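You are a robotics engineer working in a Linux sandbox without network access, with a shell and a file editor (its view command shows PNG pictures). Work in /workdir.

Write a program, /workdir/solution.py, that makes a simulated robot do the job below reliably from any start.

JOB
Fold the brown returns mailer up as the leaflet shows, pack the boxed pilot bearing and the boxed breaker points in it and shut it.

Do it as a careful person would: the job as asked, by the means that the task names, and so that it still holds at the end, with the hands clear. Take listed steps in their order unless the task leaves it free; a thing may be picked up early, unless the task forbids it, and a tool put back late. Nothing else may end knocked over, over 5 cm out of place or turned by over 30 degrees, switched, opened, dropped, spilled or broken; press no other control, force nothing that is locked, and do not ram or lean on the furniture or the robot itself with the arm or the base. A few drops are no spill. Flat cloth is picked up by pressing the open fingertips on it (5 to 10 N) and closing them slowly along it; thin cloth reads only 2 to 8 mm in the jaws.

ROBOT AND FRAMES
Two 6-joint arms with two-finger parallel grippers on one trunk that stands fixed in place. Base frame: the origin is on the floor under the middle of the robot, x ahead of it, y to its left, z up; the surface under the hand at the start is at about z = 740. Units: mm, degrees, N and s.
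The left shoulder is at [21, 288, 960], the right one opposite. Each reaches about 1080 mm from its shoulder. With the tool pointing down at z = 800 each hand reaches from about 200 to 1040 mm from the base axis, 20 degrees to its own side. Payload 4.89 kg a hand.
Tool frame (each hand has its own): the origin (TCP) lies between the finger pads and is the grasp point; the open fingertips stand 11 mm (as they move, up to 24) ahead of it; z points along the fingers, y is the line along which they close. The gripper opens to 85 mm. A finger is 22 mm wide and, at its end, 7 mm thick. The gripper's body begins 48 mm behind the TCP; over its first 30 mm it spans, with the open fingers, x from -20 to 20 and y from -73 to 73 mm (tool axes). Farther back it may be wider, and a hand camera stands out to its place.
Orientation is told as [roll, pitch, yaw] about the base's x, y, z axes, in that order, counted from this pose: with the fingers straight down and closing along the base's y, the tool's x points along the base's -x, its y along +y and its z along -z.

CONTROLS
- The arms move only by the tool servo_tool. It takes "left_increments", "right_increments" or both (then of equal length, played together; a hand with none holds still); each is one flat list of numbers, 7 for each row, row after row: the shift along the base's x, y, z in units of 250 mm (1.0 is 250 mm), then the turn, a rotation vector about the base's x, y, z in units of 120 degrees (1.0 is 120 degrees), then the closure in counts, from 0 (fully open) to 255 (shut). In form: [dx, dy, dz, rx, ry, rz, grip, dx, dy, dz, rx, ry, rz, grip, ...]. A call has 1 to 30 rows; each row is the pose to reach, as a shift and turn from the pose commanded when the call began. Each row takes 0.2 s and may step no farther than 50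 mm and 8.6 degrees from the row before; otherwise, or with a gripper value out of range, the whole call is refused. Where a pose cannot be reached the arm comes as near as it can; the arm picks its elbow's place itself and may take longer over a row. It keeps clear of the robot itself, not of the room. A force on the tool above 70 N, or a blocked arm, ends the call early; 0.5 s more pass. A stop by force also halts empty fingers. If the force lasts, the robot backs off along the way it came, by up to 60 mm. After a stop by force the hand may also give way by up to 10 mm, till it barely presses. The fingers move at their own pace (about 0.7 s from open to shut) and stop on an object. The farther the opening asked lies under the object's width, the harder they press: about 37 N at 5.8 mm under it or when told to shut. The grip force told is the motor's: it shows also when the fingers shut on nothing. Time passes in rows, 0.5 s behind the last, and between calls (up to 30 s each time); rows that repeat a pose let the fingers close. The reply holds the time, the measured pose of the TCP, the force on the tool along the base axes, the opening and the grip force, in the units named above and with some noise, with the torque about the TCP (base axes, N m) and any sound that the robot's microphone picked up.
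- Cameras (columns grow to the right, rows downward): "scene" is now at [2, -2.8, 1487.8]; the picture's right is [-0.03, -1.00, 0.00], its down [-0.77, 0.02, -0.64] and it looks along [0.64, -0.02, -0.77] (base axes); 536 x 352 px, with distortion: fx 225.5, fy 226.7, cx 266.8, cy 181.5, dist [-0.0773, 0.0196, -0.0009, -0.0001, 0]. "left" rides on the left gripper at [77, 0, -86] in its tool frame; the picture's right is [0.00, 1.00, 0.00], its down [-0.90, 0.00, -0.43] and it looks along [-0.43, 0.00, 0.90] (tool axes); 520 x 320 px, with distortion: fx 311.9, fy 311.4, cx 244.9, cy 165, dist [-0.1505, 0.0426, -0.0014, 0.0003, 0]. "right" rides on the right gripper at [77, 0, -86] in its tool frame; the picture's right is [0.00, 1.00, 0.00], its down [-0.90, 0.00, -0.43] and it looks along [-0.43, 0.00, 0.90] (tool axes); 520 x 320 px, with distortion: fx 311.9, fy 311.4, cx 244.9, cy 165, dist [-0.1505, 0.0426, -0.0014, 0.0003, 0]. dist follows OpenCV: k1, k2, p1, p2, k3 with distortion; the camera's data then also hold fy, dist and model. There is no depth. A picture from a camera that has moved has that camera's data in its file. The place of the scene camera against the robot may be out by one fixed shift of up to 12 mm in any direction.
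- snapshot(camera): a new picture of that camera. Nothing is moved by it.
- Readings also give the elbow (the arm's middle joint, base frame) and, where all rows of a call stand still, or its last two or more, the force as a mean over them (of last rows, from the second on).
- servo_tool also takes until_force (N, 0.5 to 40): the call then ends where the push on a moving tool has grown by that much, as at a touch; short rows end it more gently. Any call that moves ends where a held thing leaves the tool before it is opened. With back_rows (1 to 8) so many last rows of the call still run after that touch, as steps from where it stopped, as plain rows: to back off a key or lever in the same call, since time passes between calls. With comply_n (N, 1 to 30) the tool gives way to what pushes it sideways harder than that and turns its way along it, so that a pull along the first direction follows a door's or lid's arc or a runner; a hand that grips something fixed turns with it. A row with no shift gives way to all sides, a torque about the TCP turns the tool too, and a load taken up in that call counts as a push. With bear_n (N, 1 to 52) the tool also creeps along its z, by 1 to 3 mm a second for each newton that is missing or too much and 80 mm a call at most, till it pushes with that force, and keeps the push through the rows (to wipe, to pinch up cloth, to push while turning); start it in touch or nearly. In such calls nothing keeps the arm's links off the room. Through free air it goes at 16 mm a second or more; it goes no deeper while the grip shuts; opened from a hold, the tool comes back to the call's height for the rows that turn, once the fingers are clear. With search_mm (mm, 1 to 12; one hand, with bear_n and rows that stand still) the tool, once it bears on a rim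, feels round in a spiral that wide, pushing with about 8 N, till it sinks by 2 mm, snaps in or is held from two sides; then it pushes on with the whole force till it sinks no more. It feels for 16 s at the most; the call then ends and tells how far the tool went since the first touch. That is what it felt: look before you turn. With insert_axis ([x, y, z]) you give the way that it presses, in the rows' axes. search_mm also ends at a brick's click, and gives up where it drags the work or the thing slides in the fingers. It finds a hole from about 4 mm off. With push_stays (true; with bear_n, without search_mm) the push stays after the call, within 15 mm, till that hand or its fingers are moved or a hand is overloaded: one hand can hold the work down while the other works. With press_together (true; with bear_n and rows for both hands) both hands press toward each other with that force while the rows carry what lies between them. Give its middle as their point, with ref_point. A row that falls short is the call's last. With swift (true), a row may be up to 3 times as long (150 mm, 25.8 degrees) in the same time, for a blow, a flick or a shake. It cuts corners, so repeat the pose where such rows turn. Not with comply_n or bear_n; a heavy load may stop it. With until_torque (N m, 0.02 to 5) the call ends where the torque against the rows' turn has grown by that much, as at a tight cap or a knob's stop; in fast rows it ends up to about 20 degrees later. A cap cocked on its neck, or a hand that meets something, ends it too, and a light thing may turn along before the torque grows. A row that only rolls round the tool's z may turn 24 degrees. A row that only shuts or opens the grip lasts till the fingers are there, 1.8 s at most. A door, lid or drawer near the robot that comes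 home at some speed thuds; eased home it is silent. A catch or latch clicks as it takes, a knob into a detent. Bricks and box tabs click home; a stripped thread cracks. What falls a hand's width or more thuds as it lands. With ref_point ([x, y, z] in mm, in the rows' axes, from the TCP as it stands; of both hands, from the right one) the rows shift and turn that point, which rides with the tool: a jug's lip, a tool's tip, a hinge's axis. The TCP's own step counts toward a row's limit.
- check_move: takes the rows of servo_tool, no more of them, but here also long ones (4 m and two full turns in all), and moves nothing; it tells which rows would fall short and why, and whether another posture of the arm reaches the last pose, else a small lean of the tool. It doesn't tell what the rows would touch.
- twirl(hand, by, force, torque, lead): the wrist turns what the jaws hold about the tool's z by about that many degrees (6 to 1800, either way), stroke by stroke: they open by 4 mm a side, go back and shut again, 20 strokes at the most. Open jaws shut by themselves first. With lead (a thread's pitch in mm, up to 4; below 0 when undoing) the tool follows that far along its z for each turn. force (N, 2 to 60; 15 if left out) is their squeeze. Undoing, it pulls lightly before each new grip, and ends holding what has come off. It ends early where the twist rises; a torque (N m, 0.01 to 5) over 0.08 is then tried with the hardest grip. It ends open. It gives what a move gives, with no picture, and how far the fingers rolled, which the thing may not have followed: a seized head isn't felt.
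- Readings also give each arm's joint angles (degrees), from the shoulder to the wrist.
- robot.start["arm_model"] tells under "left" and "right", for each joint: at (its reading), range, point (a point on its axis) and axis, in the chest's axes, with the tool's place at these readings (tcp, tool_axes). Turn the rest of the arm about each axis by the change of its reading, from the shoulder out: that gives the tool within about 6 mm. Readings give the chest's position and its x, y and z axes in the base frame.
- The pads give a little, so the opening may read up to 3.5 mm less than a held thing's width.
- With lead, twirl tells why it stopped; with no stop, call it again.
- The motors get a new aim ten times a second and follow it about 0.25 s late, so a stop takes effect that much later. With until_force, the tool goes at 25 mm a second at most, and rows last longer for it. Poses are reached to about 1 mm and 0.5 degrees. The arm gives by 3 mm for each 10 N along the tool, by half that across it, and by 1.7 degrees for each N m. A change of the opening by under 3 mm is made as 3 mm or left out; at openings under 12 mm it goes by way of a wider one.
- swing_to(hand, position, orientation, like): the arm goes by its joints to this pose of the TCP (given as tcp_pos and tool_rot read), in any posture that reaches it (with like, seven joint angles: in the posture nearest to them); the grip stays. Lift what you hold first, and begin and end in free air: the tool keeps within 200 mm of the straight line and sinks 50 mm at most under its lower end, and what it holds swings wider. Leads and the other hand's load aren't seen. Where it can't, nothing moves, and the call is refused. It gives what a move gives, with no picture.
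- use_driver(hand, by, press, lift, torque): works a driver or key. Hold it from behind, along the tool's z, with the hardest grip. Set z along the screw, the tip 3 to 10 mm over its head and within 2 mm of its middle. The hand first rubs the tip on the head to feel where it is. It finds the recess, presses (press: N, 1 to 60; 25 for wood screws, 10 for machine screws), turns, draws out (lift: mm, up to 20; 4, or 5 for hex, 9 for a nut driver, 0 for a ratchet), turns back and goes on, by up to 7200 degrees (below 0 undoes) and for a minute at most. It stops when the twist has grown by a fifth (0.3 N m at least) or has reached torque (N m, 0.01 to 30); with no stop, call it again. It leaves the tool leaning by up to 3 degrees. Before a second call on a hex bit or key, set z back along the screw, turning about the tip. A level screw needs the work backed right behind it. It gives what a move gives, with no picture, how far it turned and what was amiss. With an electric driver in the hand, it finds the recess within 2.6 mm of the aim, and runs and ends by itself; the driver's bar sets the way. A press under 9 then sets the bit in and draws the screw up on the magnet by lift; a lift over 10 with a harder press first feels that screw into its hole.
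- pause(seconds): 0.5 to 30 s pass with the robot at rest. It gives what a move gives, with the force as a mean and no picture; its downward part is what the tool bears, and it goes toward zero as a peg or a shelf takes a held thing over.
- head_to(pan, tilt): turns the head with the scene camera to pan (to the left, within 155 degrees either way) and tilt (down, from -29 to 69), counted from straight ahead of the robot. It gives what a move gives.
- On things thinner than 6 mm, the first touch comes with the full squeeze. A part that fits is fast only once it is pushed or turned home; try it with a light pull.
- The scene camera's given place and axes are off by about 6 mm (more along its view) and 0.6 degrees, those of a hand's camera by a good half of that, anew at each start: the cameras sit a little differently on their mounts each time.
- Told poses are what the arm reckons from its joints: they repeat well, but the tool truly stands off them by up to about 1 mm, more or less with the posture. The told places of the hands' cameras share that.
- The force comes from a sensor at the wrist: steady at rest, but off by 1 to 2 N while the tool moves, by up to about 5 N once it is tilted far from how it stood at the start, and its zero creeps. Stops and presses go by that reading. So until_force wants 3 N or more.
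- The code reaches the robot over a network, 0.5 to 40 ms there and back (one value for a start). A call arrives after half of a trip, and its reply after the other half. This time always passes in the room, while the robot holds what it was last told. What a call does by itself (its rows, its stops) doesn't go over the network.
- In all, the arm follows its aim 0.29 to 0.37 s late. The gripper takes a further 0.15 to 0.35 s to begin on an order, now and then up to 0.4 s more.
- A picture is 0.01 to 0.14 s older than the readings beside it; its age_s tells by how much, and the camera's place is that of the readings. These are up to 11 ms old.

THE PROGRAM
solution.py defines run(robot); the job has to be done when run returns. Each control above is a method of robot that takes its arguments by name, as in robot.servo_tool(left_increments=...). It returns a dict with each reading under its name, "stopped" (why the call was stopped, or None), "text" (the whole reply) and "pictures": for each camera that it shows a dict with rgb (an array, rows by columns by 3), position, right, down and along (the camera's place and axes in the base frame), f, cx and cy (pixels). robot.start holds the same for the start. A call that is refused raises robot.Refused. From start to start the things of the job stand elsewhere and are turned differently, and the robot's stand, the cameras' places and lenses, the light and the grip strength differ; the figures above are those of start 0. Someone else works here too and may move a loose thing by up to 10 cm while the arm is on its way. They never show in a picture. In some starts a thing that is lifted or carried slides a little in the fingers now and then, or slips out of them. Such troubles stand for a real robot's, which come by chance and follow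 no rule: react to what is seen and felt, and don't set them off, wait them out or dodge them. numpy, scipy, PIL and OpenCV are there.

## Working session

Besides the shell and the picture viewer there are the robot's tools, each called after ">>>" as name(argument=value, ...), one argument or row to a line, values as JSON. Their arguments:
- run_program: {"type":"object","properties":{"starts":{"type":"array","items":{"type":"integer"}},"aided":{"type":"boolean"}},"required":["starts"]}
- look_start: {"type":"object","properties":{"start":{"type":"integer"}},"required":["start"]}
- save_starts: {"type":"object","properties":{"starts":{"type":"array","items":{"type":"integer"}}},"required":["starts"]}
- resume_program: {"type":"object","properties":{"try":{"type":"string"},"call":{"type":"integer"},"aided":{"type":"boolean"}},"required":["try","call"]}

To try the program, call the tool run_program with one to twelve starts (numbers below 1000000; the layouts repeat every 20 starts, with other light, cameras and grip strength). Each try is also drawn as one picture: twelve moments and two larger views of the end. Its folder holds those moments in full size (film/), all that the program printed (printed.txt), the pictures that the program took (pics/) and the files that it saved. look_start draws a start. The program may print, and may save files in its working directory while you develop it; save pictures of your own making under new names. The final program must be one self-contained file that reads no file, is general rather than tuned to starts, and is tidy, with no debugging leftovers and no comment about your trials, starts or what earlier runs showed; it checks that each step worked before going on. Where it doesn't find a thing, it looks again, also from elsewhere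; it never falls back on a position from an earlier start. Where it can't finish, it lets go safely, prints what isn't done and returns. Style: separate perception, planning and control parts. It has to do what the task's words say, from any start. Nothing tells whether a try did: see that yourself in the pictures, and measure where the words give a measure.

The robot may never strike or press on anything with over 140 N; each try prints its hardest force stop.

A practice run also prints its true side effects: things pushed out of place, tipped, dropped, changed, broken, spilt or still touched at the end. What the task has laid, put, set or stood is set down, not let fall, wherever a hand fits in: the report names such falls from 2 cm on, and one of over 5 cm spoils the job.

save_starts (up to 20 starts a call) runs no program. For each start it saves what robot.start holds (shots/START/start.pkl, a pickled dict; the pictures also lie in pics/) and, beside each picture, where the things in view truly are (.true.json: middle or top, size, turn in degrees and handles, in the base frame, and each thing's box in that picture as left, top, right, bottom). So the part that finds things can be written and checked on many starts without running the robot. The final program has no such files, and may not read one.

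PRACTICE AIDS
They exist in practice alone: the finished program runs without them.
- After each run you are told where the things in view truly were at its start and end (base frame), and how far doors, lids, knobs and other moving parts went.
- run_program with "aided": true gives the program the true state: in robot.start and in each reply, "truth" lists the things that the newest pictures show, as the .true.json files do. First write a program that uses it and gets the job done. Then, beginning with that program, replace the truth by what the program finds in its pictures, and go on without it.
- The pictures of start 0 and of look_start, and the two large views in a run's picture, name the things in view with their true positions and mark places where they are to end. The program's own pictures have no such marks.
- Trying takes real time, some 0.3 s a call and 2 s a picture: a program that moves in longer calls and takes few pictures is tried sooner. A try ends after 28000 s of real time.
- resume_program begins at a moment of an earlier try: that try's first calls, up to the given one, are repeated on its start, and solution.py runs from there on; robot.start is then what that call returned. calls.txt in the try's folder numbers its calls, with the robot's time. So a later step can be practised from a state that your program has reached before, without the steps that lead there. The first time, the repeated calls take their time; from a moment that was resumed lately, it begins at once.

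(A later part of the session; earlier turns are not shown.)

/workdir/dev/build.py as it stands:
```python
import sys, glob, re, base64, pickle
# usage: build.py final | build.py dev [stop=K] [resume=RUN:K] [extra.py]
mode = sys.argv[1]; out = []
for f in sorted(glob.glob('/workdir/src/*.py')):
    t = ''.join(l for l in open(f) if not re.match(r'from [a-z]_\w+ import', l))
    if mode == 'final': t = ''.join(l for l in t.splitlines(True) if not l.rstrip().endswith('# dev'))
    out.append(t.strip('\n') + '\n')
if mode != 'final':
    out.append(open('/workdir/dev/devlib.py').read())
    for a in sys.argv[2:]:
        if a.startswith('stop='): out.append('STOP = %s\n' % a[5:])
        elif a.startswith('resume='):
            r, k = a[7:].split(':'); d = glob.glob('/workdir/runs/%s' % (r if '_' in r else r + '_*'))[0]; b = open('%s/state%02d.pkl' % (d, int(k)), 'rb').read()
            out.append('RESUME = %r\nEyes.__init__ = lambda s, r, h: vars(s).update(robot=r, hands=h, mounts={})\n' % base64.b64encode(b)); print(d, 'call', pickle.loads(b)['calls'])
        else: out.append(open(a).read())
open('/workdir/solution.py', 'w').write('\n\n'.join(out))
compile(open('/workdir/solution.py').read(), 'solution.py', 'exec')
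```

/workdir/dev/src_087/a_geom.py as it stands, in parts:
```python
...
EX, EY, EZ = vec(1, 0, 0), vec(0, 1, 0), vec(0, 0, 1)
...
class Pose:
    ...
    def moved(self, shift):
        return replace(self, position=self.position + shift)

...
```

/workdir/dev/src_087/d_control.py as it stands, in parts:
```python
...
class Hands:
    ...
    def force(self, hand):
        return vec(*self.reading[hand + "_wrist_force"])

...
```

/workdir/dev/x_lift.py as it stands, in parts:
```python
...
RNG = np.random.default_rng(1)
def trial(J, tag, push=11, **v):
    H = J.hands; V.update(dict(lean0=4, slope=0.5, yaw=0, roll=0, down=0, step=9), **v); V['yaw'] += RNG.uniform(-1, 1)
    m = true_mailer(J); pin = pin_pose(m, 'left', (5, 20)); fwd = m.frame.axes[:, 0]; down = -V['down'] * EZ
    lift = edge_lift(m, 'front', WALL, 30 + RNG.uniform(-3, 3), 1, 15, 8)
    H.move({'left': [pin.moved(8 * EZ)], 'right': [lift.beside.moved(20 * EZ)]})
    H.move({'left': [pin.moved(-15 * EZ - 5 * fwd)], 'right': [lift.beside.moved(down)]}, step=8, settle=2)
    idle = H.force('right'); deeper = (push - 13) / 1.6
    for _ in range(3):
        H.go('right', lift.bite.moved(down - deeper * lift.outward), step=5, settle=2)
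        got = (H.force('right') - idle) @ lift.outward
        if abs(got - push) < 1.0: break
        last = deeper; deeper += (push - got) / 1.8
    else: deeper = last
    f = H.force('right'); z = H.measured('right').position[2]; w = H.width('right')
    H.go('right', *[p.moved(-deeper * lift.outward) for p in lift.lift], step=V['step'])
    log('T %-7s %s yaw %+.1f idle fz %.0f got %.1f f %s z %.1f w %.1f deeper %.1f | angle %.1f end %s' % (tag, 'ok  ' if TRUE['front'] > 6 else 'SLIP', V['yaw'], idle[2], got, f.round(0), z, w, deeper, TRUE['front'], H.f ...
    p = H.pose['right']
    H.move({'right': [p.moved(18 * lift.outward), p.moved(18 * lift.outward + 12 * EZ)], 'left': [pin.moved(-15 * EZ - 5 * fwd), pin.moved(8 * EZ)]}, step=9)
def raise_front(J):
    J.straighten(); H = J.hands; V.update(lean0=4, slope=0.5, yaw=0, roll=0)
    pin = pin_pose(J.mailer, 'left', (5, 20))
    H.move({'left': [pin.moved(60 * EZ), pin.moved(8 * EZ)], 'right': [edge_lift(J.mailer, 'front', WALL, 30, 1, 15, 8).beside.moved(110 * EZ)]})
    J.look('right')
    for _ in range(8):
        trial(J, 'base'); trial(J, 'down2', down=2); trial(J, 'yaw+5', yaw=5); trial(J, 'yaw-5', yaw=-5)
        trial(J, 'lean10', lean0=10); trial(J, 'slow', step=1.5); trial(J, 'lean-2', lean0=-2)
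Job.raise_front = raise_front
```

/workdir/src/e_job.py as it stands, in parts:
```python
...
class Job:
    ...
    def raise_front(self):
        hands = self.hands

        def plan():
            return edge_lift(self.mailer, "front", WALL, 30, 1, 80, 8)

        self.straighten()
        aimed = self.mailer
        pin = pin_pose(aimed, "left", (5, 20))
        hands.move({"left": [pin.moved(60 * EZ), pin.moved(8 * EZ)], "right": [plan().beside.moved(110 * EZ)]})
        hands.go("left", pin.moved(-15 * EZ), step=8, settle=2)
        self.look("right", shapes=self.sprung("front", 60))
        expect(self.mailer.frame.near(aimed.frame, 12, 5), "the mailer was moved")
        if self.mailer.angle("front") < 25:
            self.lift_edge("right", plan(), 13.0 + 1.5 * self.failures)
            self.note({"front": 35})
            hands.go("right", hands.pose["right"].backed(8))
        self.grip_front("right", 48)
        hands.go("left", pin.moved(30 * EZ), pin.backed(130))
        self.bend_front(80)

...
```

```bash
cd /workdir && cp dev/final_087.py solution.py; for s in 247 172; do echo == $s; grep "^T " runs/090_start$s/log.txt | awk '{n[$2]++; if($3=="SLIP") s[$2]++} END{for(k in n) print k, s[k]+0 "/" n[k]}' | sort; grep "^T .*SLIP" runs/090_start$s/log.txt | tr -s ' '; done; grep -B7 -A2 '!!' runs/090_start247/log.txt | cut -c1-200; grep "^T base" runs/090_start247/log.txt | tr -s ' '
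```

```text
== 247
base 0/11
down2 0/11
lean-2 10/10
lean10 0/11
slow 0/11
yaw+5 9/11
yaw-5 7/11
T yaw+5 SLIP yaw +5.7 idle fz 5 got 11.4 f [-12. 0. 3.] z 760.4 w 62.0 deeper -3.2 | angle 0.0 end [-1. 0. 0.]
T yaw-5 SLIP yaw -4.9 idle fz 4 got 11.0 f [-12. -0. 4.] z 760.1 w 62.0 deeper -3.2 | angle 0.0 end [-1. 1. -0.]
T lean-2 SLIP yaw -0.4 idle fz 9 got 10.8 f [-9. -4. 4.] z 757.9 w 62.4 deeper -3.8 | angle 0.2 end [-0. 1. 0.]
T yaw+5 SLIP yaw +5.5 idle fz 2 got 11.1 f [-10. -3. 4.] z 760.1 w 61.6 deeper -2.7 | angle 0.0 end [-1. 1. -0.]
T yaw-5 SLIP yaw -5.0 idle fz 2 got 10.2 f [-10. -2. 2.] z 760.2 w 61.2 deeper -3.1 | angle 0.0 end [-1. 1. 0.]
T lean-2 SLIP yaw -0.7 idle fz 9 got 5.2 f [-4. 0. 8.] z 760.4 w 61.2 deeper 4.7 | angle 0.0 end [-1. 1. 0.]
T yaw+5 SLIP yaw +5.2 idle fz 2 got 11.2 f [-11. -4. 3.] z 760.2 w 61.6 deeper -1.9 | angle 0.0 end [-1. 0. -1.]
T yaw-5 SLIP yaw -5.9 idle fz 3 got 11.0 f [-12. -3. 4.] z 760.2 w 61.6 deeper -2.8 | angle 0.0 end [-1. 1. -0.]
T yaw+5 SLIP yaw +4.3 idle fz 4 got 11.1 f [-11. 1. 2.] z 760.3 w 61.2 deeper -2.2 | angle 0.0 end [-1. 1. -1.]
T lean-2 SLIP yaw +0.7 idle fz 11 got 11.1 f [-9. -4. 7.] z 758.0 w 62.4 deeper -4.3 | angle 0.1 end [-1. 1. -0.]
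T yaw+5 SLIP yaw +5.3 idle fz 2 got 10.8 f [-11. -2. 2.] z 760.2 w 61.2 deeper -1.9 | angle 0.0 end [-1. 0. 0.]
T yaw-5 SLIP yaw -4.3 idle fz 2 got 11.8 f [-13. -2. 2.] z 760.2 w 61.6 deeper -1.2 | angle 0.1 end [-1. 0. -0.]
T lean-2 SLIP yaw -0.7 idle fz 8 got 4.4 f [-4. 3. 9.] z 760.5 w 61.2 deeper 5.4 | angle 0.0 end [ 0. 1. -1.]
T yaw+5 SLIP yaw +5.3 idle fz 5 got 11.5 f [-12. -3. 3.] z 760.0 w 61.6 deeper -2.4 | angle 0.0 end [-0. 1. -0.]
T yaw-5 SLIP yaw -4.3 idle fz 4 got 11.5 f [-12. -1. 5.] z 760.1 w 61.6 deeper -1.8 | angle 0.0 end [-1. 1. 0.]
T lean-2 SLIP yaw +0.7 idle fz 10 got 7.3 f [-5. -0. 8.] z 760.2 w 61.2 deeper 3.2 | angle 0.0 end [ 0. 0. -0.]
T lean-2 SLIP yaw -0.2 idle fz 9 got 7.8 f [-6. 0. 7.] z 760.3 w 61.2 deeper 3.4 | angle 0.0 end [ 0. -0. -0.]
T yaw+5 SLIP yaw +5.6 idle fz 1 got 10.9 f [-11. -3. 2.] z 760.3 w 61.2 deeper -1.2 | angle 0.0 end [-1. 1. 1.]
T lean-2 SLIP yaw -0.5 idle fz 10 got 6.6 f [-6. -1. 8.] z 760.2 w 61.6 deeper 3.8 | angle 0.1 end [-0. 0. -0.]
T yaw+5 SLIP yaw +5.3 idle fz 2 got 11.5 f [-12. -5. 1.] z 760.2 w 61.2 deeper -1.2 | angle 0.0 end [-1. 0. 0.]
T yaw-5 SLIP yaw -4.8 idle fz 3 got 10.8 f [-10. -3. 2.] z 760.3 w 61.2 deeper -2.1 | angle 0.0 end [-0. 0. -0.]
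T lean-2 SLIP yaw -0.8 idle fz 9 got 9.6 f [-8. -2. 8.] z 760.2 w 61.6 deeper 2.2 | angle 1.2 end [-1. 0. 0.]
T yaw+5 SLIP yaw +5.9 idle fz 3 got 12.3 f [-10. -5. 2.] z 760.2 w 61.2 deeper -1.6 | angle 0.0 end [-1. 1. -1.]
T yaw-5 SLIP yaw -4.4 idle fz 3 got 11.6 f [-13. -3. 3.] z 760.2 w 61.6 deeper -1.2 | angle 0.0 end [-1. 0. 1.]
T lean-2 SLIP yaw -0.8 idle fz 8 got 3.7 f [-4. 2. 9.] z 760.4 w 61.2 deeper 6.0 | angle 0.2 end [-1. 0. 0.]
T lean-2 SLIP yaw -0.8 idle fz 9 got 11.6 f [-10. -4. 6.] z 758.1 w 62.4 deeper -3.9 | angle 0.0 end [-1. -0. -1.]
== 172
base 2/8
down2 0/8
lean-2 8/8
lean10 0/8
slow 1/8
yaw+5 2/8
yaw-5 6/8
T yaw-5 SLIP yaw -4.3 idle fz 2 got 11.2 f [-11. -2. 2.] z 760.4 w 61.5 deeper -2.3 | angle 0.0 end [-0. -0. 0.]
T lean-2 SLIP yaw -0.3 idle fz 8 got 5.9 f [-4. -0. 7.] z 759.9 w 61.5 deeper 4.8 | angle 0.0 end [ 0. 0. -0.]
T lean-2 SLIP yaw +0.1 idle fz 7 got 5.2 f [-4. -1. 7.] z 760.0 w 60.9 deeper 5.4 | angle 0.0 end [ 0. -0. 0.]
T lean-2 SLIP yaw +0.3 idle fz 9 got 10.6 f [-9. -1. 2.] z 757.5 w 61.9 deeper -3.6 | angle 0.0 end [-0. -0. -0.]
T yaw-5 SLIP yaw -5.7 idle fz 2 got 10.7 f [-10. -1. 2.] z 760.0 w 61.2 deeper -3.4 | angle 0.0 end [-0. -0. 0.]
T lean-2 SLIP yaw -0.6 idle fz 8 got 5.9 f [-5. -0. 8.] z 760.1 w 61.2 deeper 3.7 | angle 0.0 end [-0. 0. 0.]
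T yaw-5 SLIP yaw -4.7 idle fz 3 got 10.1 f [-9. -1. 3.] z 760.2 w 60.9 deeper -3.5 | angle 0.0 end [-0. 0. 0.]
T lean-2 SLIP yaw +0.6 idle fz 9 got 6.0 f [-4. -1. 7.] z 760.1 w 61.2 deeper 4.6 | angle 0.0 end [ 0. 0. -0.]
T yaw-5 SLIP yaw -4.7 idle fz 2 got 10.5 f [-9. -4. 3.] z 759.9 w 60.9 deeper -3.3 | angle 0.0 end [-0. 0. 1.]
T lean-2 SLIP yaw +0.5 idle fz 10 got 7.5 f [-5. -1. 8.] z 760.0 w 61.2 deeper 3.3 | angle 0.0 end [ 0. -0. -0.]
T base SLIP yaw +0.7 idle fz 0 got 2.5 f [-3. 1. 4.] z 763.3 w 59.8 deeper 7.7 | angle 0.0 end [-0. 0. 0.]
T yaw+5 SLIP yaw +4.8 idle fz 1 got 11.8 f [-11. -4. 2.] z 760.6 w 61.2 deeper -3.1 | angle 0.0 end [ 0. 0. -0.]
T yaw-5 SLIP yaw -4.6 idle fz -0 got 11.0 f [-11. -0. 0.] z 760.4 w 61.2 deeper -2.8 | angle 0.0 end [-0. 0. 0.]
T slow SLIP yaw -0.5 idle fz 0 got 3.2 f [-3. -0. 4.] z 763.1 w 59.8 deeper 8.4 | angle 0.0 end [-0. 0. -0.]
T lean-2 SLIP yaw -0.8 idle fz 8 got 4.9 f [-4. -0. 6.] z 760.1 w 60.9 deeper 6.2 | angle 0.0 end [-0. 0. -0.]
T base SLIP yaw -0.2 idle fz 0 got 3.4 f [-3. 1. 4.] z 763.0 w 59.8 deeper 7.8 | angle 0.0 end [ 0. 0. -0.]
T yaw+5 SLIP yaw +5.7 idle fz 0 got 3.3 f [-3. 0. 5.] z 763.1 w 59.8 deeper 7.3 | angle 0.0 end [-0. 0. 0.]
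T yaw-5 SLIP yaw -4.4 idle fz -0 got 11.2 f [-11. -1. 1.] z 760.7 w 61.2 deeper -3.2 | angle 0.0 end [-0. 1. 0.]
T lean-2 SLIP yaw -0.5 idle fz 8 got 5.0 f [-4. -0. 5.] z 760.2 w 60.9 deeper 5.6 | angle 0.0 end [-0. 1. -0.]
      share 0.90 [(144, 31), (54, 0), (70, 0)]
  seen3 t0 607 47 y10.6 err +0.0 +0.7 -1.4
  dragged   t41 L[-2,4,10] w0.0 R[-1,4,9] w0.0 | 612 3 741 y3 t0
      share 0.91 [(176, 30), (88, 1), (85, 3)]
  seen4 t0 612 3 y1.5 err +0.1 -0.2 -1.5
      share 0.74 [(119, 62), (57, 1)]
  seen5 t0 610 1 y1.9 err -2.0 -2.1 -1.1
  !! time_s: 50.2
left_tcp_pos: [614.6, 17.8, 756.3]
left_tool_rot: [0.6, -22.0, -86.9]
--
  seen8 t0 613 3 y3.0 err -2.0 -1.2 -1.0
T base    ok   yaw -0.7 idle fz 4 got 10.2 f [-11.   0.   2.] z 760.4 w 62.0 deeper -2.8 | angle 11.8 end [-10.   2.  -1.]
T down2   ok   yaw -0.4 idle fz 8 got 11.0 f [-14.  -1.   8.] z 759.8 w 62.4 deeper -1.2 | angle 12.0 end [-10.   1.  -2.]
T yaw+5   SLIP yaw +5.7 idle fz 5 got 11.4 f [-12.   0.   3.] z 760.4 w 62.0 deeper -3.2 | angle 0.0 end [-1.  0.  0.]
T yaw-5   SLIP yaw -4.9 idle fz 4 got 11.0 f [-12.  -0.   4.] z 760.1 w 62.0 deeper -3.2 | angle 0.0 end [-1.  1. -0.]
T lean10  ok   yaw +0.5 idle fz 4 got 11.3 f [-12.   0.   6.] z 763.6 w 62.0 deeper -2.5 | angle 11.2 end [-10.  -3.  -1.]
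T slow    ok   yaw -0.3 idle fz 3 got 12.4 f [-14.  -2.   5.] z 760.1 w 62.4 deeper -1.7 | angle 11.4 end [-11.  -1.  -0.]
  !! stopped in row 3 (right hand): the held thing left the tool; the commanded pose is now the measured one
T lean-2  SLIP yaw -0.4 idle fz 9 got 10.8 f [-9. -4.  4.] z 757.9 w 62.4 deeper -3.8 | angle 0.2 end [-0.  1.  0.]
T base    ok   yaw -0.7 idle fz 2 got 11.6 f [-11.  -2.   4.] z 760.3 w 61.6 deeper -3.1 | angle 12.3 end [-10.  -1.  -1.]
T down2   ok   yaw -0.6 idle fz 7 got 10.3 f [-12.   0.   6.] z 760.1 w 61.6 deeper -3.1 | angle 12.0 end [-10.   2.  -2.]
T yaw+5   SLIP yaw +5.5 idle fz 2 got 11.1 f [-10.  -3.   4.] z 760.1 w 61.6 deeper -2.7 | angle 0.0 end [-1.  1. -0.]
T yaw-5   SLIP yaw -5.0 idle fz 2 got 10.2 f [-10.  -2.   2.] z 760.2 w 61.2 deeper -3.1 | angle 0.0 end [-1.  1.  0.]
T lean10  ok   yaw +0.9 idle fz 4 got 11.4 f [-12.   0.   2.] z 763.6 w 61.6 deeper -2.8 | angle 11.6 end [-8.  1. -2.]
T slow    ok   yaw +0.1 idle fz 2 got 11.9 f [-11.  -2.   3.] z 760.4 w 61.2 deeper -2.2 | angle 12.4 end [-10.   0.  -1.]
  !! stopped in row 3 (right hand): the held thing left the tool; the commanded pose is now the measured one
T lean-2  SLIP yaw -0.7 idle fz 9 got 5.2 f [-4.  0.  8.] z 760.4 w 61.2 deeper 4.7 | angle 0.0 end [-1.  1.  0.]
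T base    ok   yaw +0.0 idle fz 3 got 10.5 f [-10.   1.   4.] z 760.3 w 61.2 deeper -2.7 | angle 12.7 end [-9.  2. -2.]
T down2   ok   yaw +0.2 idle fz 5 got 12.3 f [-14.   1.   8.] z 759.8 w 62.0 deeper -1.9 | angle 12.4 end [-9. -1. -2.]
T yaw+5   SLIP yaw +5.2 idle fz 2 got 11.2 f [-11.  -4.   3.] z 760.2 w 61.6 deeper -1.9 | angle 0.0 end [-1.  0. -1.]
T yaw-5   SLIP yaw -5.9 idle fz 3 got 11.0 f [-12.  -3.   4.] z 760.2 w 61.6 deeper -2.8 | angle 0.0 end [-1.  1. -0.]
T lean10  ok   yaw -0.1 idle fz 4 got 11.8 f [-13.   0.   4.] z 763.9 w 61.6 deeper -1.2 | angle 11.3 end [-11.  -2.  -1.]
T slow    ok   yaw +0.3 idle fz 4 got 10.3 f [-11.  -3.   4.] z 760.2 w 61.6 deeper -3.0 | angle 11.4 end [-10.  -3.  -1.]
  !! time_s: 258.1
left_tcp_pos: [628.8, 20.3, 756.4]
left_tool_rot: [0.3, -22.3, -82.0]
--
  seen13 t0 611 -1 y1.9 err -2.1 -1.5 -1.1
T base    ok   yaw +0.7 idle fz 2 got 11.1 f [-12.  -2.   3.] z 760.1 w 61.2 deeper -2.4 | angle 11.9 end [-11.  -0.  -1.]
T down2   ok   yaw +0.0 idle fz 7 got 10.7 f [-12.  -1.   7.] z 760.0 w 61.6 deeper -2.1 | angle 12.6 end [-9.  2. -1.]
T yaw+5   SLIP yaw +4.3 idle fz 4 got 11.1 f [-11.   1.   2.] z 760.3 w 61.2 deeper -2.2 | angle 0.0 end [-1.  1. -1.]
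T yaw-5   ok   yaw -4.6 idle fz 4 got 10.7 f [-11.   0.   4.] z 760.2 w 61.2 deeper -2.9 | angle 11.1 end [-10.  -0.  -1.]
T lean10  ok   yaw -0.6 idle fz 5 got 11.2 f [-12.   0.   6.] z 763.4 w 61.6 deeper -0.5 | angle 10.9 end [-10.  -2.  -1.]
T slow    ok   yaw -0.6 idle fz 4 got 10.8 f [-11.  -1.   5.] z 760.1 w 61.6 deeper -2.5 | angle 11.2 end [-10.  -2.  -1.]
  !! stopped in row 3 (right hand): the held thing left the tool; the commanded pose is now the measured one
T lean-2  SLIP yaw +0.7 idle fz 11 got 11.1 f [-9. -4.  7.] z 758.0 w 62.4 deeper -4.3 | angle 0.1 end [-1.  1. -0.]
T base    ok   yaw +0.8 idle fz 1 got 11.1 f [-11.  -0.   1.] z 760.4 w 61.2 deeper -1.2 | angle 12.6 end [-10.  -0.  -1.]
T down2   ok   yaw -0.5 idle fz 5 got 10.9 f [-12.   0.   5.] z 760.2 w 61.6 deeper -2.7 | angle 12.3 end [-10.   2.  -2.]
T yaw+5   SLIP yaw +5.3 idle fz 2 got 10.8 f [-11.  -2.   2.] z 760.2 w 61.2 deeper -1.9 | angle 0.0 end [-1.  0.  0.]
T yaw-5   SLIP yaw -4.3 idle fz 2 got 11.8 f [-13.  -2.   2.] z 760.2 w 61.6 deeper -1.2 | angle 0.1 end [-1.  0. -0.]
T lean10  ok   yaw -0.6 idle fz 3 got 10.3 f [-10.  -0.   2.] z 763.7 w 61.2 deeper -2.5 | angle 12.1 end [-8.  1. -2.]
T slow    ok   yaw +0.6 idle fz 3 got 10.0 f [-9. -2.  2.] z 760.6 w 61.2 deeper -3.5 | angle 11.4 end [-7.  1. -2.]
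  !! stopped in row 3 (right hand): the held thing left the tool; the commanded pose is now the measured one
T lean-2  SLIP yaw -0.7 idle fz 8 got 4.4 f [-4.  3.  9.] z 760.5 w 61.2 deeper 5.4 | angle 0.0 end [ 0.  1. -1.]
T base    ok   yaw +0.8 idle fz 4 got 10.4 f [-10.  -3.   4.] z 760.2 w 61.2 deeper -3.8 | angle 11.7 end [-7. -0. -2.]
T down2   ok   yaw +0.2 idle fz 8 got 10.9 f [-12.   0.   8.] z 760.0 w 61.6 deeper -3.7 | angle 11.8 end [-9. -1. -2.]
T yaw+5   SLIP yaw +5.3 idle fz 5 got 11.5 f [-12.  -3.   3.] z 760.0 w 61.6 deeper -2.4 | angle 0.0 end [-0.  1. -0.]
T yaw-5   SLIP yaw -4.3 idle fz 4 got 11.5 f [-12.  -1.   5.] z 760.1 w 61.6 deeper -1.8 | angle 0.0 end [-1.  1.  0.]
T lean10  ok   yaw +0.3 idle fz 6 got 11.5 f [-12.  -0.   5.] z 763.6 w 61.6 deeper -3.1 | angle 11.2 end [-10.  -1.  -1.]
T slow    ok   yaw +0.5 idle fz 4 got 11.0 f [-12.  -0.   5.] z 760.3 w 61.6 deeper -2.6 | angle 11.3 end [-10.   0.  -1.]
  !! stopped in row 3 (right hand): the held thing left the tool; the commanded pose is now the measured one
T lean-2  SLIP yaw +0.7 idle fz 10 got 7.3 f [-5. -0.  8.] z 760.2 w 61.2 deeper 3.2 | angle 0.0 end [ 0.  0. -0.]
T base    ok   yaw +0.7 idle fz 4 got 11.1 f [-13.  -2.   4.] z 760.1 w 61.6 deeper -1.8 | angle 11.6 end [-11.  -3.  -1.]
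T down2   ok   yaw -0.2 idle fz 5 got 11.3 f [-12.  -0.   6.] z 760.2 w 61.6 deeper -2.9 | angle 12.5 end [-7. -1. -2.]
T yaw+5   ok   yaw +5.4 idle fz 4 got 10.7 f [-11.  -3.   3.] z 760.1 w 61.2 deeper -2.1 | angle 10.8 end [-9. -2. -2.]
T yaw-5   ok   yaw -5.2 idle fz 4 got 11.6 f [-11.  -4.   4.] z 760.3 w 61.6 deeper -3.1 | angle 11.0 end [-9. -1. -1.]
T lean10  ok   yaw -0.5 idle fz 3 got 11.9 f [-12.  -2.   2.] z 763.8 w 61.2 deeper -2.8 | angle 11.8 end [-9. -2. -1.]
T slow    ok   yaw -0.8 idle fz 3 got 11.0 f [-10.  -3.   4.] z 760.3 w 61.2 deeper -2.8 | angle 11.9 end [-10.  -2.  -1.]
  !! stopped in row 3 (right hand): the held thing left the tool; the commanded pose is now the measured one
T lean-2  SLIP yaw -0.2 idle fz 9 got 7.8 f [-6.  0.  7.] z 760.3 w 61.2 deeper 3.4 | angle 0.0 end [ 0. -0. -0.]
T base    ok   yaw +0.3 idle fz 3 got 11.7 f [-11.  -3.   3.] z 760.3 w 61.2 deeper -2.5 | angle 12.8 end [-8. -2. -2.]
T down2   ok   yaw +0.7 idle fz 6 got 9.1 f [-10.  -0.   5.] z 760.2 w 61.2 deeper -3.1 | angle 12.2 end [-10.  -1.  -2.]
T yaw+5   SLIP yaw +5.6 idle fz 1 got 10.9 f [-11.  -3.   2.] z 760.3 w 61.2 deeper -1.2 | angle 0.0 end [-1.  1.  1.]
T yaw-5   ok   yaw -4.9 idle fz 2 got 11.7 f [-13.  -3.   1.] z 760.1 w 61.6 deeper -1.2 | angle 11.5 end [-10.  -0.  -1.]
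T lean10  ok   yaw +1.0 idle fz 2 got 11.6 f [-11.  -3.   3.] z 763.8 w 61.2 deeper -2.3 | angle 11.6 end [-10.  -3.  -1.]
T slow    ok   yaw -0.5 idle fz 4 got 11.8 f [-13.  -2.   3.] z 760.2 w 61.6 deeper -1.2 | angle 11.5 end [-11.  -2.  -1.]
  !! stopped in row 3 (right hand): the held thing left the tool; the commanded pose is now the measured one
T lean-2  SLIP yaw -0.5 idle fz 10 got 6.6 f [-6. -1.  8.] z 760.2 w 61.6 deeper 3.8 | angle 0.1 end [-0.  0. -0.]
T base    ok   yaw +0.4 idle fz 3 got 11.5 f [-12.  -3.   2.] z 760.5 w 61.2 deeper -1.2 | angle 12.1 end [-9. -2. -1.]
T down2   ok   yaw -0.2 idle fz 6 got 10.9 f [-12.  -2.   6.] z 760.2 w 61.6 deeper -1.2 | angle 12.4 end [-9. -1. -2.]
T yaw+5   SLIP yaw +5.3 idle fz 2 got 11.5 f [-12.  -5.   1.] z 760.2 w 61.2 deeper -1.2 | angle 0.0 end [-1.  0.  0.]
T yaw-5   SLIP yaw -4.8 idle fz 3 got 10.8 f [-10.  -3.   2.] z 760.3 w 61.2 deeper -2.1 | angle 0.0 end [-0.  0. -0.]
T lean10  ok   yaw +0.5 idle fz 3 got 11.8 f [-11.  -4.   4.] z 763.6 w 61.2 deeper -2.7 | angle 11.2 end [-10.  -1.  -1.]
T slow    ok   yaw -0.1 idle fz 4 got 10.0 f [-10.  -3.   3.] z 760.4 w 61.2 deeper -2.8 | angle 11.9 end [-7. -1. -2.]
  !! stopped in row 3 (right hand): the held thing left the tool; the commanded pose is now the measured one
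T lean-2  SLIP yaw -0.8 idle fz 9 got 9.6 f [-8. -2.  8.] z 760.2 w 61.6 deeper 2.2 | angle 1.2 end [-1.  0.  0.]
T base    ok   yaw -0.4 idle fz 2 got 11.5 f [-11.  -2.   3.] z 760.2 w 61.2 deeper -2.5 | angle 13.1 end [-9. -2. -2.]
T down2   ok   yaw -0.4 idle fz 7 got 10.1 f [-10.  -4.   7.] z 760.0 w 61.6 deeper -3.3 | angle 12.3 end [-9. -2. -2.]
T yaw+5   SLIP yaw +5.9 idle fz 3 got 12.3 f [-10.  -5.   2.] z 760.2 w 61.2 deeper -1.6 | angle 0.0 end [-1.  1. -1.]
T yaw-5   SLIP yaw -4.4 idle fz 3 got 11.6 f [-13.  -3.   3.] z 760.2 w 61.6 deeper -1.2 | angle 0.0 end [-1.  0.  1.]
T lean10  ok   yaw +0.2 idle fz 5 got 11.1 f [-11.  -3.   6.] z 763.7 w 61.6 deeper -1.4 | angle 11.4 end [-10.  -2.  -1.]
T slow    ok   yaw +0.4 idle fz 4 got 11.4 f [-12.  -3.   3.] z 760.1 w 61.2 deeper -2.5 | angle 11.5 end [-8. -3. -2.]
  !! stopped in row 3 (right hand): the held thing left the tool; the commanded pose is now the measured one
T lean-2  SLIP yaw -0.8 idle fz 8 got 3.7 f [-4.  2.  9.] z 760.4 w 61.2 deeper 6.0 | angle 0.2 end [-1.  0.  0.]
T base    ok   yaw -0.6 idle fz 4 got 9.4 f [-9. -0.  5.] z 760.2 w 61.2 deeper -3.7 | angle 11.3 end [-7. -2. -1.]
T down2   ok   yaw +0.0 idle fz 8 got 8.1 f [-9. -1.  7.] z 760.4 w 61.2 deeper -3.0 | angle 11.5 end [-8. -3. -1.]
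T yaw+5   ok   yaw +4.6 idle fz 5 got 10.8 f [-11.  -4.   4.] z 760.1 w 61.6 deeper -1.9 | angle 11.2 end [-10.  -2.  -1.]
T yaw-5   ok   yaw -4.9 idle fz 4 got 11.9 f [-12.  -3.   4.] z 760.0 w 61.6 deeper -3.0 | angle 10.2 end [-8. -2. -1.]
T lean10  ok   yaw +0.9 idle fz 6 got 10.9 f [-12.  -3.   5.] z 763.6 w 61.6 deeper -1.9 | angle 11.1 end [-10.  -3.  -1.]
T slow    ok   yaw -0.4 idle fz 5 got 11.5 f [-11.  -3.   6.] z 760.1 w 61.6 deeper -2.4 | angle 11.6 end [-10.  -2.  -2.]
  !! stopped in row 3 (right hand): the held thing left the tool; the commanded pose is now the measured one
T lean-2  SLIP yaw -0.8 idle fz 9 got 11.6 f [-10.  -4.   6.] z 758.1 w 62.4 deeper -3.9 | angle 0.0 end [-1. -0. -1.]
PRINT The mailer is folded, packed and shut.
T base ok yaw -0.7 idle fz 4 got 10.2 f [-11. 0. 2.] z 760.4 w 62.0 deeper -2.8 | angle 11.8 end [-10. 2. -1.]
T base ok yaw -0.7 idle fz 2 got 11.6 f [-11. -2. 4.] z 760.3 w 61.6 deeper -3.1 | angle 12.3 end [-10. -1. -1.]
T base ok yaw +0.0 idle fz 3 got 10.5 f [-10. 1. 4.] z 760.3 w 61.2 deeper -2.7 | angle 12.7 end [-9. 2. -2.]
T base ok yaw +0.7 idle fz 2 got 11.1 f [-12. -2. 3.] z 760.1 w 61.2 deeper -2.4 | angle 11.9 end [-11. -0. -1.]
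T base ok yaw +0.8 idle fz 1 got 11.1 f [-11. -0. 1.] z 760.4 w 61.2 deeper -1.2 | angle 12.6 end [-10. -0. -1.]
T base ok yaw +0.8 idle fz 4 got 10.4 f [-10. -3. 4.] z 760.2 w 61.2 deeper -3.8 | angle 11.7 end [-7. -0. -2.]
T base ok yaw +0.7 idle fz 4 got 11.1 f [-13. -2. 4.] z 760.1 w 61.6 deeper -1.8 | angle 11.6 end [-11. -3. -1.]
T base ok yaw +0.3 idle fz 3 got 11.7 f [-11. -3. 3.] z 760.3 w 61.2 deeper -2.5 | angle 12.8 end [-8. -2. -2.]
T base ok yaw +0.4 idle fz 3 got 11.5 f [-12. -3. 2.] z 760.5 w 61.2 deeper -1.2 | angle 12.1 end [-9. -2. -1.]
T base ok yaw -0.4 idle fz 2 got 11.5 f [-11. -2. 3.] z 760.2 w 61.2 deeper -2.5 | angle 13.1 end [-9. -2. -2.]
T base ok yaw -0.6 idle fz 4 got 9.4 f [-9. -0. 5.] z 760.2 w 61.2 deeper -3.7 | angle 11.3 end [-7. -2. -1.]
```

```bash
cd /workdir && grep -A16 '!! time_s' runs/090_start247/log.txt | cut -c1-200; grep -B3 -A3 "TROUBLE" runs/090_start247/log.txt | cut -c1-220; sed -n 40,50p runs/090_start247/calls.txt; grep -n -A14 "^def tip_pose" src/a_geom.py
```

```text
  !! time_s: 50.2
left_tcp_pos: [614.6, 17.8, 756.3]
left_tool_rot: [0.6, -22.0, -86.9]
left_wrist_force: [-0.9, 1.2, 5.6]
left_mean force: [0.21, 1.38, 31.63]
left_torque: [0.07, 0.09, -0.02]
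left_grip_width: 85.4
left_grip_force: 2.6
left_joint angles: [17.4, 41.4, 0.0, 101.7, 151.7, 69.7, -67.8]
left_elbow: [326.0, 328.9, 1279.0]
right_tcp_pos: [530.8, -34.1, 760.7]
right_tool_rot: [-3.3, 0.2, 93.0]
right_wrist_force: [-0.8, -0.1, 1.0]
right_mean force: [-12.02, -0.57, 3.47]
right_torque: [-0.02, -0.03, 0.03]
right_grip_width: 59.7
right_grip_force: 0.3
--
  !! time_s: 258.1
left_tcp_pos: [628.8, 20.3, 756.4]
left_tool_rot: [0.3, -22.3, -82.0]
left_wrist_force: [-0.4, 2.2, 3.3]
left_mean force: [-0.34, 3.63, 35.85]
left_torque: [-0.04, 0.02, -0.04]
left_grip_width: 85.4
left_grip_force: 0.6
left_joint angles: [16.9, 42.1, 0.0, 100.7, 152.9, 70.0, -63.3]
left_elbow: [331.1, 330.0, 1275.1]
right_tcp_pos: [549.9, -33.9, 758.8]
right_tool_rot: [2.3, 0.0, 98.5]
right_wrist_force: [0.1, -0.4, 4.7]
right_mean force: [-16.35, -4.86, 8.93]
right_torque: [-0.14, -0.22, 0.01]
right_grip_width: 61.2
right_grip_force: 1.8
head pan, tilt: [-2.0, 50.0]
stops so far: 1, the hardest at 
PRINT Could not raise the front wall: a move was cut short (stopped in row 6 (left hand): the force on the tool passed its limit at 70 N (the readings are from after the stop); the commanded pose is now the measured one)
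  TROUBLE a move was cut short (stopped in row 6 (left hand): the force on the tool passed its limit at 70 N (the readings are from after the stop); the commanded pose is now the measured one) t50 L[-1,1,6] w85.4 R[-1,0,
      share 0.97 [(210, 5), (223, 5), (215, 7)]
  seen6 t0 615 3 y2.9 err -0.3 -0.7 -1.1
      share 0.91 [(179, 33), (87, 2), (88, 2)]
--
stops so far: 2, the hardest at 70 N
st
PRINT Could not raise the front wall: a move was cut short (stopped in row 6 (left hand): the force on the tool passed its limit at 70 N (the readings are from after the stop); the commanded pose is now the measured one)
  TROUBLE a move was cut short (stopped in row 6 (left hand): the force on the tool passed its limit at 70 N (the readings are from after the stop); the commanded pose is now the measured one) t258 L[0,2,3] w85.4 R[0,0,5
      share 0.97 [(211, 7), (227, 5), (218, 7)]
  seen9 t0 632 6 y7.9 err -0.2 -0.8 -1.1
      share 0.94 [(186, 19), (85, 2), (87, 1)]
40 48.5 s servo_tool
41 50.2 s servo_tool
42 51.9 s servo_tool
43 53.9 s servo_tool
44 55.5 s servo_tool
45 57.8 s servo_tool
46 59.6 s servo_tool
47 61.2 s servo_tool
48 61.2 s snapshot
49 61.3 s snapshot
50 61.4 s snapshot
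123:def tip_pose(point, axes, opening, x=0.0, y=0.0):
124-    """The pose that puts the spot (x, y) of the fingertips' plane at `point`."""
125-    return Pose(point - axes @ vec(x, y, tip_length(opening)), axes, opening)
126-
127-
128-# --------------------------------------------------------------------------------------
129-# The mailer as a tree of hinged panels.  Mailer frame: origin on the table under the
130-# middle of the floor, X toward the lid, Y to the left.  Panel frame: origin on its
131-# crease, x from the crease to the free edge, z out of the face that ends up inside.
132-# --------------------------------------------------------------------------------------
133-
134-CARD = 3.0
135-HALF_DEPTH = 51.5
136-HALF_WIDTH = 88.3
137-WALL = 63.0
```

```bash
cd /workdir && python3 - <<'EOF'
t=open('dev/x_lift.py').read()
t=t.replace("pin.moved(-15 * EZ - 5 * fwd)","pin.moved(-15 * EZ)")
t=t.replace("V['yaw'] += RNG.uniform(-1, 1)","V['yaw'] += RNG.uniform(-0.5, 0.5)")
i=t.index("    for _ in range(8):"); j=t.index("Job.raise_front")
t=t[:i]+'''    for k in range(8):
        y = 4 * (-1) ** k
        trial(J, 'base', yaw=y); trial(J, 'd2', yaw=y, down=2); trial(J, 'l10d1', yaw=y, lean0=10, down=1)
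        trial(J, 'l10s1', yaw=y, lean0=10, down=1, slope=1); trial(J, 'l16d1', yaw=y, lean0=16, down=1); trial(J, 'l24d1', yaw=y, lean0=24, down=1)
'''+t[j:]
t=t.replace("f = H.force('right'); z =","tq = H.reading['right_torque']; f = H.force('right'); z =").replace("| angle %.1f end %s' % (","| angle %.1f end %s tq %s' % (").replace("TRUE['front'], H.force('right').round(0)))","TRUE['front'], H.force('right').round(0), tq))")
open('dev/x_lift.py','w').write(t)
EOF
python3 dev/build.py dev stop=3 dev/x_lift.py
```

```text
(no output)
```

>>> run_program(
  starts=[247,153],
  aided=true,
)

```text
start 247: the program ran to its end; ended at 477 s after 322 calls; force stops 0; side effects: none; picture: runs/091_start247/film.png
truly, at the start (base frame, mm): brown returns mailer middle [607.0, 46.0, 741.0], turned -78.0 degrees; boxed pilot bearing middle [665.0, 317.0, 749.0], turned 128.0 degrees; brown returns mailer inside top [611.0, 47.0, 743.0], turned -78.0 degrees; boxed breaker points middle [635.0, -292.0, 749.0], turned -62.0 degrees; brown returns mailer left inner wall middle [568.0, 231.0, 741.0], turned to -0.0 degrees (shut 90.0, open 0.0); brown returns mailer left wall top middle [575.0, 198.0, 741.0], turned to -0.0 degrees (shut 90.0, open 0.0); brown returns mailer left outer wall middle [582.0, 164.0, 741.0], turned to -0.0 degrees (shut 90.0, open 0.0); brown returns mailer left back ear middle [665.0, 168.0, 741.0], turned to 0.0 degrees (shut 90.0, open 0.0); brown returns mailer left front ear middle [505.0, 135.0, 741.0], turned to -0.0 degrees (shut 90.0, open 0.0); brown returns mailer left lid wing middle [747.0, 178.0, 741.0], turned to 0.0 degrees (shut 90.0, open 0.0); brown returns mailer right inner wall middle [645.0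, -138.0, 741.0], turned to -0.0 degrees (shut 90.0, open 0.0); brown returns mailer right wall top middle [638.0, -105.0, 741.0], turned to -0.0 degrees (shut 90.0, open 0.0); brown returns mailer right front ear middle [549.0, -75.0, 741.0], turned to -0.0 degrees (shut 90.0, open 0.0); brown returns mailer right outer wall middle [631.0, -71.0, 741.0], turned to -0.0 degrees (shut 90.0, open 0.0); brown returns mailer back wall middle [688.0, 63.0, 741.0], turned to -0.0 degrees (shut 90.0, open 0.0); brown returns mailer front wall middle [526.0, 30.0, 741.0], turned to 0.0 degrees (shut 90.0, open 0.0)
truly, at the end (base frame, mm): brown returns mailer middle [682.0, 19.0, 742.0], turned -70.0 degrees; boxed pilot bearing middle [665.0, 317.0, 749.0], turned 128.0 degrees; brown returns mailer inside top [686.0, 21.0, 743.0], turned -70.0 degrees; brown returns mailer front wall middle [605.0, -10.0, 742.0], turned to 0.0 degrees (shut 90.0, open 0.0); brown returns mailer back wall middle [760.0, 48.0, 742.0], turned to 0.0 degrees (shut 90.0, open 0.0); brown returns mailer right front ear middle [644.0, -110.0, 742.0], turned to 0.1 degrees (shut 90.0, open 0.0); brown returns mailer left outer wall middle [640.0, 132.0, 742.0], turned to 0.4 degrees (shut 90.0, open 0.0); brown returns mailer left back ear middle [721.0, 149.0, 742.0], turned to 1.1 degrees (shut 90.0, open 0.0); brown returns mailer left front ear middle [568.0, 92.0, 742.0], turned to 1.0 degrees (shut 90.0, open 0.0); brown returns mailer right outer wall middle [724.0, -93.0, 742.0], turned to 0.2 degrees (shut 90.0, open 0.0); brown returns mailer left wall top middle [628.0, 164.0, 742.0], turned to -0.2 degrees (shut 90.0, open 0.0); brown returns mailer right back ear middle [796.0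, -53.0, 742.0], turned to 0.1 degrees (shut 90.0, open 0.0); brown returns mailer lid middle [837.0, 77.0, 742.0], turned to -0.0 degrees (shut 90.0, open 0.0); brown returns mailer left inner wall middle [616.0, 196.0, 742.0], turned to -0.1 degrees (shut 90.0, open 0.0); brown returns mailer left lid wing middle [801.0, 171.0, 742.0], turned to 0.3 degrees (shut 90.0, open 0.0); brown returns mailer right lid wing middle [871.0, -17.0, 742.0], turned to 0.2 degrees (shut 90.0, open 0.0)
truly, parts that move: brown returns mailer left inner wall turns from 90 (shut) to 0 (open) degrees: -0 at the start, -0.1 to -0 on the way, -0.1 at the end; brown returns mailer left wall top turns from 90 (shut) to 0 (open) degrees: -0 at the start, -0.2 to 0.7 on the way, -0.2 at the end; brown returns mailer left outer wall turns from 90 (shut) to 0 (open) degrees: -0 at the start, -0 to 0.9 on the way, 0.4 at the end; brown returns mailer left back ear turns from 90 (shut) to 0 (open) degrees: 0 at the start, 0 to 1.2 on the way, 1.1 at the end; brown returns mailer left front ear turns from 90 (shut) to 0 (open) degrees: -0 at the start, -0 to 1 on the way, 1 at the end; brown returns mailer left lid wing turns from 90 (shut) to 0 (open) degrees: 0 at the start, 0 to 0.3 on the way, 0.3 at the end; brown returns mailer right inner wall turns from 90 (shut) to 0 (open) degrees: -0 at the start, -0 to -0 on the way, -0 at the end; brown returns mailer right wall top turns from 90 (shut) to 0 (open) degrees: -0 at the start, -0.1 to 0.5 on the way, -0.1 at the end
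The mailer is folded, packed and shut.

start 153: the program ran to its end; ended at 504 s after 356 calls; force stops 0; side effects: none; picture: runs/091_start153/film.png
truly, at the start (base frame, mm): brown returns mailer middle [524.0, -52.0, 741.0], turned -113.0 degrees; boxed pilot bearing middle [629.0, 281.0, 749.0], turned 53.0 degrees; brown returns mailer inside top [528.0, -54.0, 743.0], turned -113.0 degrees; boxed breaker points middle [570.0, -309.0, 749.0], turned -2.0 degrees; brown returns mailer right lid wing middle [637.0, -208.0, 741.0], turned to 0.0 degrees (shut 90.0, open 0.0); brown returns mailer right back ear middle [558.0, -183.0, 741.0], turned to 0.0 degrees (shut 90.0, open 0.0); brown returns mailer left inner wall middle [597.0, 122.0, 741.0], turned to -0.0 degrees (shut 90.0, open 0.0); brown returns mailer left front ear middle [490.0, 78.0, 741.0], turned to -0.0 degrees (shut 90.0, open 0.0); brown returns mailer left wall top middle [584.0, 90.0, 741.0], turned to -0.0 degrees (shut 90.0, open 0.0); brown returns mailer right inner wall middle [451.0, -226.0, 741.0], turned to -0.0 degrees (shut 90.0, open 0.0); brown returns mailer left outer wall middle [570.0, 58.0, 741.0], turned to -0.0 degrees (shut 90.0, open 0.0); brown returns mailer right wall top middle [464.0, -195.0, 741.0], turned to -0.0 degrees (shut 90.0, open 0.0); brown returns mailer tuck flap middle [747.0, -146.0, 741.0], turned to -0.0 degrees (shut 90.0, open 0.0); brown returns mailer lid middle [676.0, -116.0, 741.0], turned to -0.0 degrees (shut 90.0, open 0.0); brown returns mailer right outer wall middle [478.0, -163.0, 741.0], turned to -0.0 degrees (shut 90.0, open 0.0); brown returns mailer back wall middle [601.0, -85.0, 741.0], turned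 to -0.0 degrees (shut 90.0, open 0.0)
truly, at the end (base frame, mm): brown returns mailer middle [618.0, 8.0, 742.0], turned -78.0 degrees; boxed pilot bearing middle [680.0, 305.0, 749.0], turned 52.0 degrees; brown returns mailer inside top [622.0, 9.0, 743.0], turned -78.0 degrees; boxed breaker points middle [681.0, -309.0, 749.0], turned -3.0 degrees; brown returns mailer front wall middle [537.0, -9.0, 742.0], turned to 0.0 degrees (shut 90.0, open 0.0); brown returns mailer back wall middle [699.0, 26.0, 741.0], turned to 0.0 degrees (shut 90.0, open 0.0); brown returns mailer right front ear middle [560.0, -114.0, 742.0], turned to 0.1 degrees (shut 90.0, open 0.0); brown returns mailer left outer wall middle [593.0, 126.0, 742.0], turned to 0.5 degrees (shut 90.0, open 0.0); brown returns mailer left back ear middle [675.0, 130.0, 742.0], turned to 0.1 degrees (shut 90.0, open 0.0); brown returns mailer left front ear middle [516.0, 97.0, 742.0], turned to 0.1 degrees (shut 90.0, open 0.0); brown returns mailer right outer wall middle [643.0, -109.0, 742.0], turned to 0.2 degrees (shut 90.0, open 0.0); brown returns mailer left wall top middle [586.0, 160.0, 742.0], turned to -0.2 degrees (shut 90.0, open 0.0); brown returns mailer right back ear middle [720.0, -80.0, 742.0], turned to 0.1 degrees (shut 90.0, open 0.0); brown returns mailer lid middle [779.0, 42.0, 742.0], turned to 0.1 degrees (shut 90.0, open 0.0); brown returns mailer left inner wall middle [579.0, 193.0, 742.0], turned to -0.2 degrees (shut 90.0, open 0.0); brown returns mailer left lid wing middle [758.0, 140.0, 742.0], turned to 0.0 degrees (shut 90.0, open 0.0)
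truly, parts that move: brown returns mailer right lid wing turns from 90 (shut) to 0 (open) degrees: 0 at the start, 0 to 0 on the way, 0 at the end; brown returns mailer right back ear turns from 90 (shut) to 0 (open) degrees: 0 at the start, 0 to 0.1 on the way, 0.1 at the end; brown returns mailer left inner wall turns from 90 (shut) to 0 (open) degrees: -0 at the start, -0.2 to -0 on the way, -0.2 at the end; brown returns mailer left front ear turns from 90 (shut) to 0 (open) degrees: -0 at the start, -0 to 0.1 on the way, 0.1 at the end; brown returns mailer left wall top turns from 90 (shut) to 0 (open) degrees: -0 at the start, -0.2 to 0.5 on the way, -0.2 at the end; brown returns mailer right inner wall turns from 90 (shut) to 0 (open) degrees: -0 at the start, -0.1 to -0 on the way, -0.1 at the end; brown returns mailer left outer wall turns from 90 (shut) to 0 (open) degrees: -0 at the start, -0 to 0.9 on the way, 0.5 at the end; brown returns mailer right wall top turns from 90 (shut) to 0 (open) degrees: -0 at the start, -0 to 0.8 on the way, 0.8 at the end
The mailer is folded, packed and shut.
```

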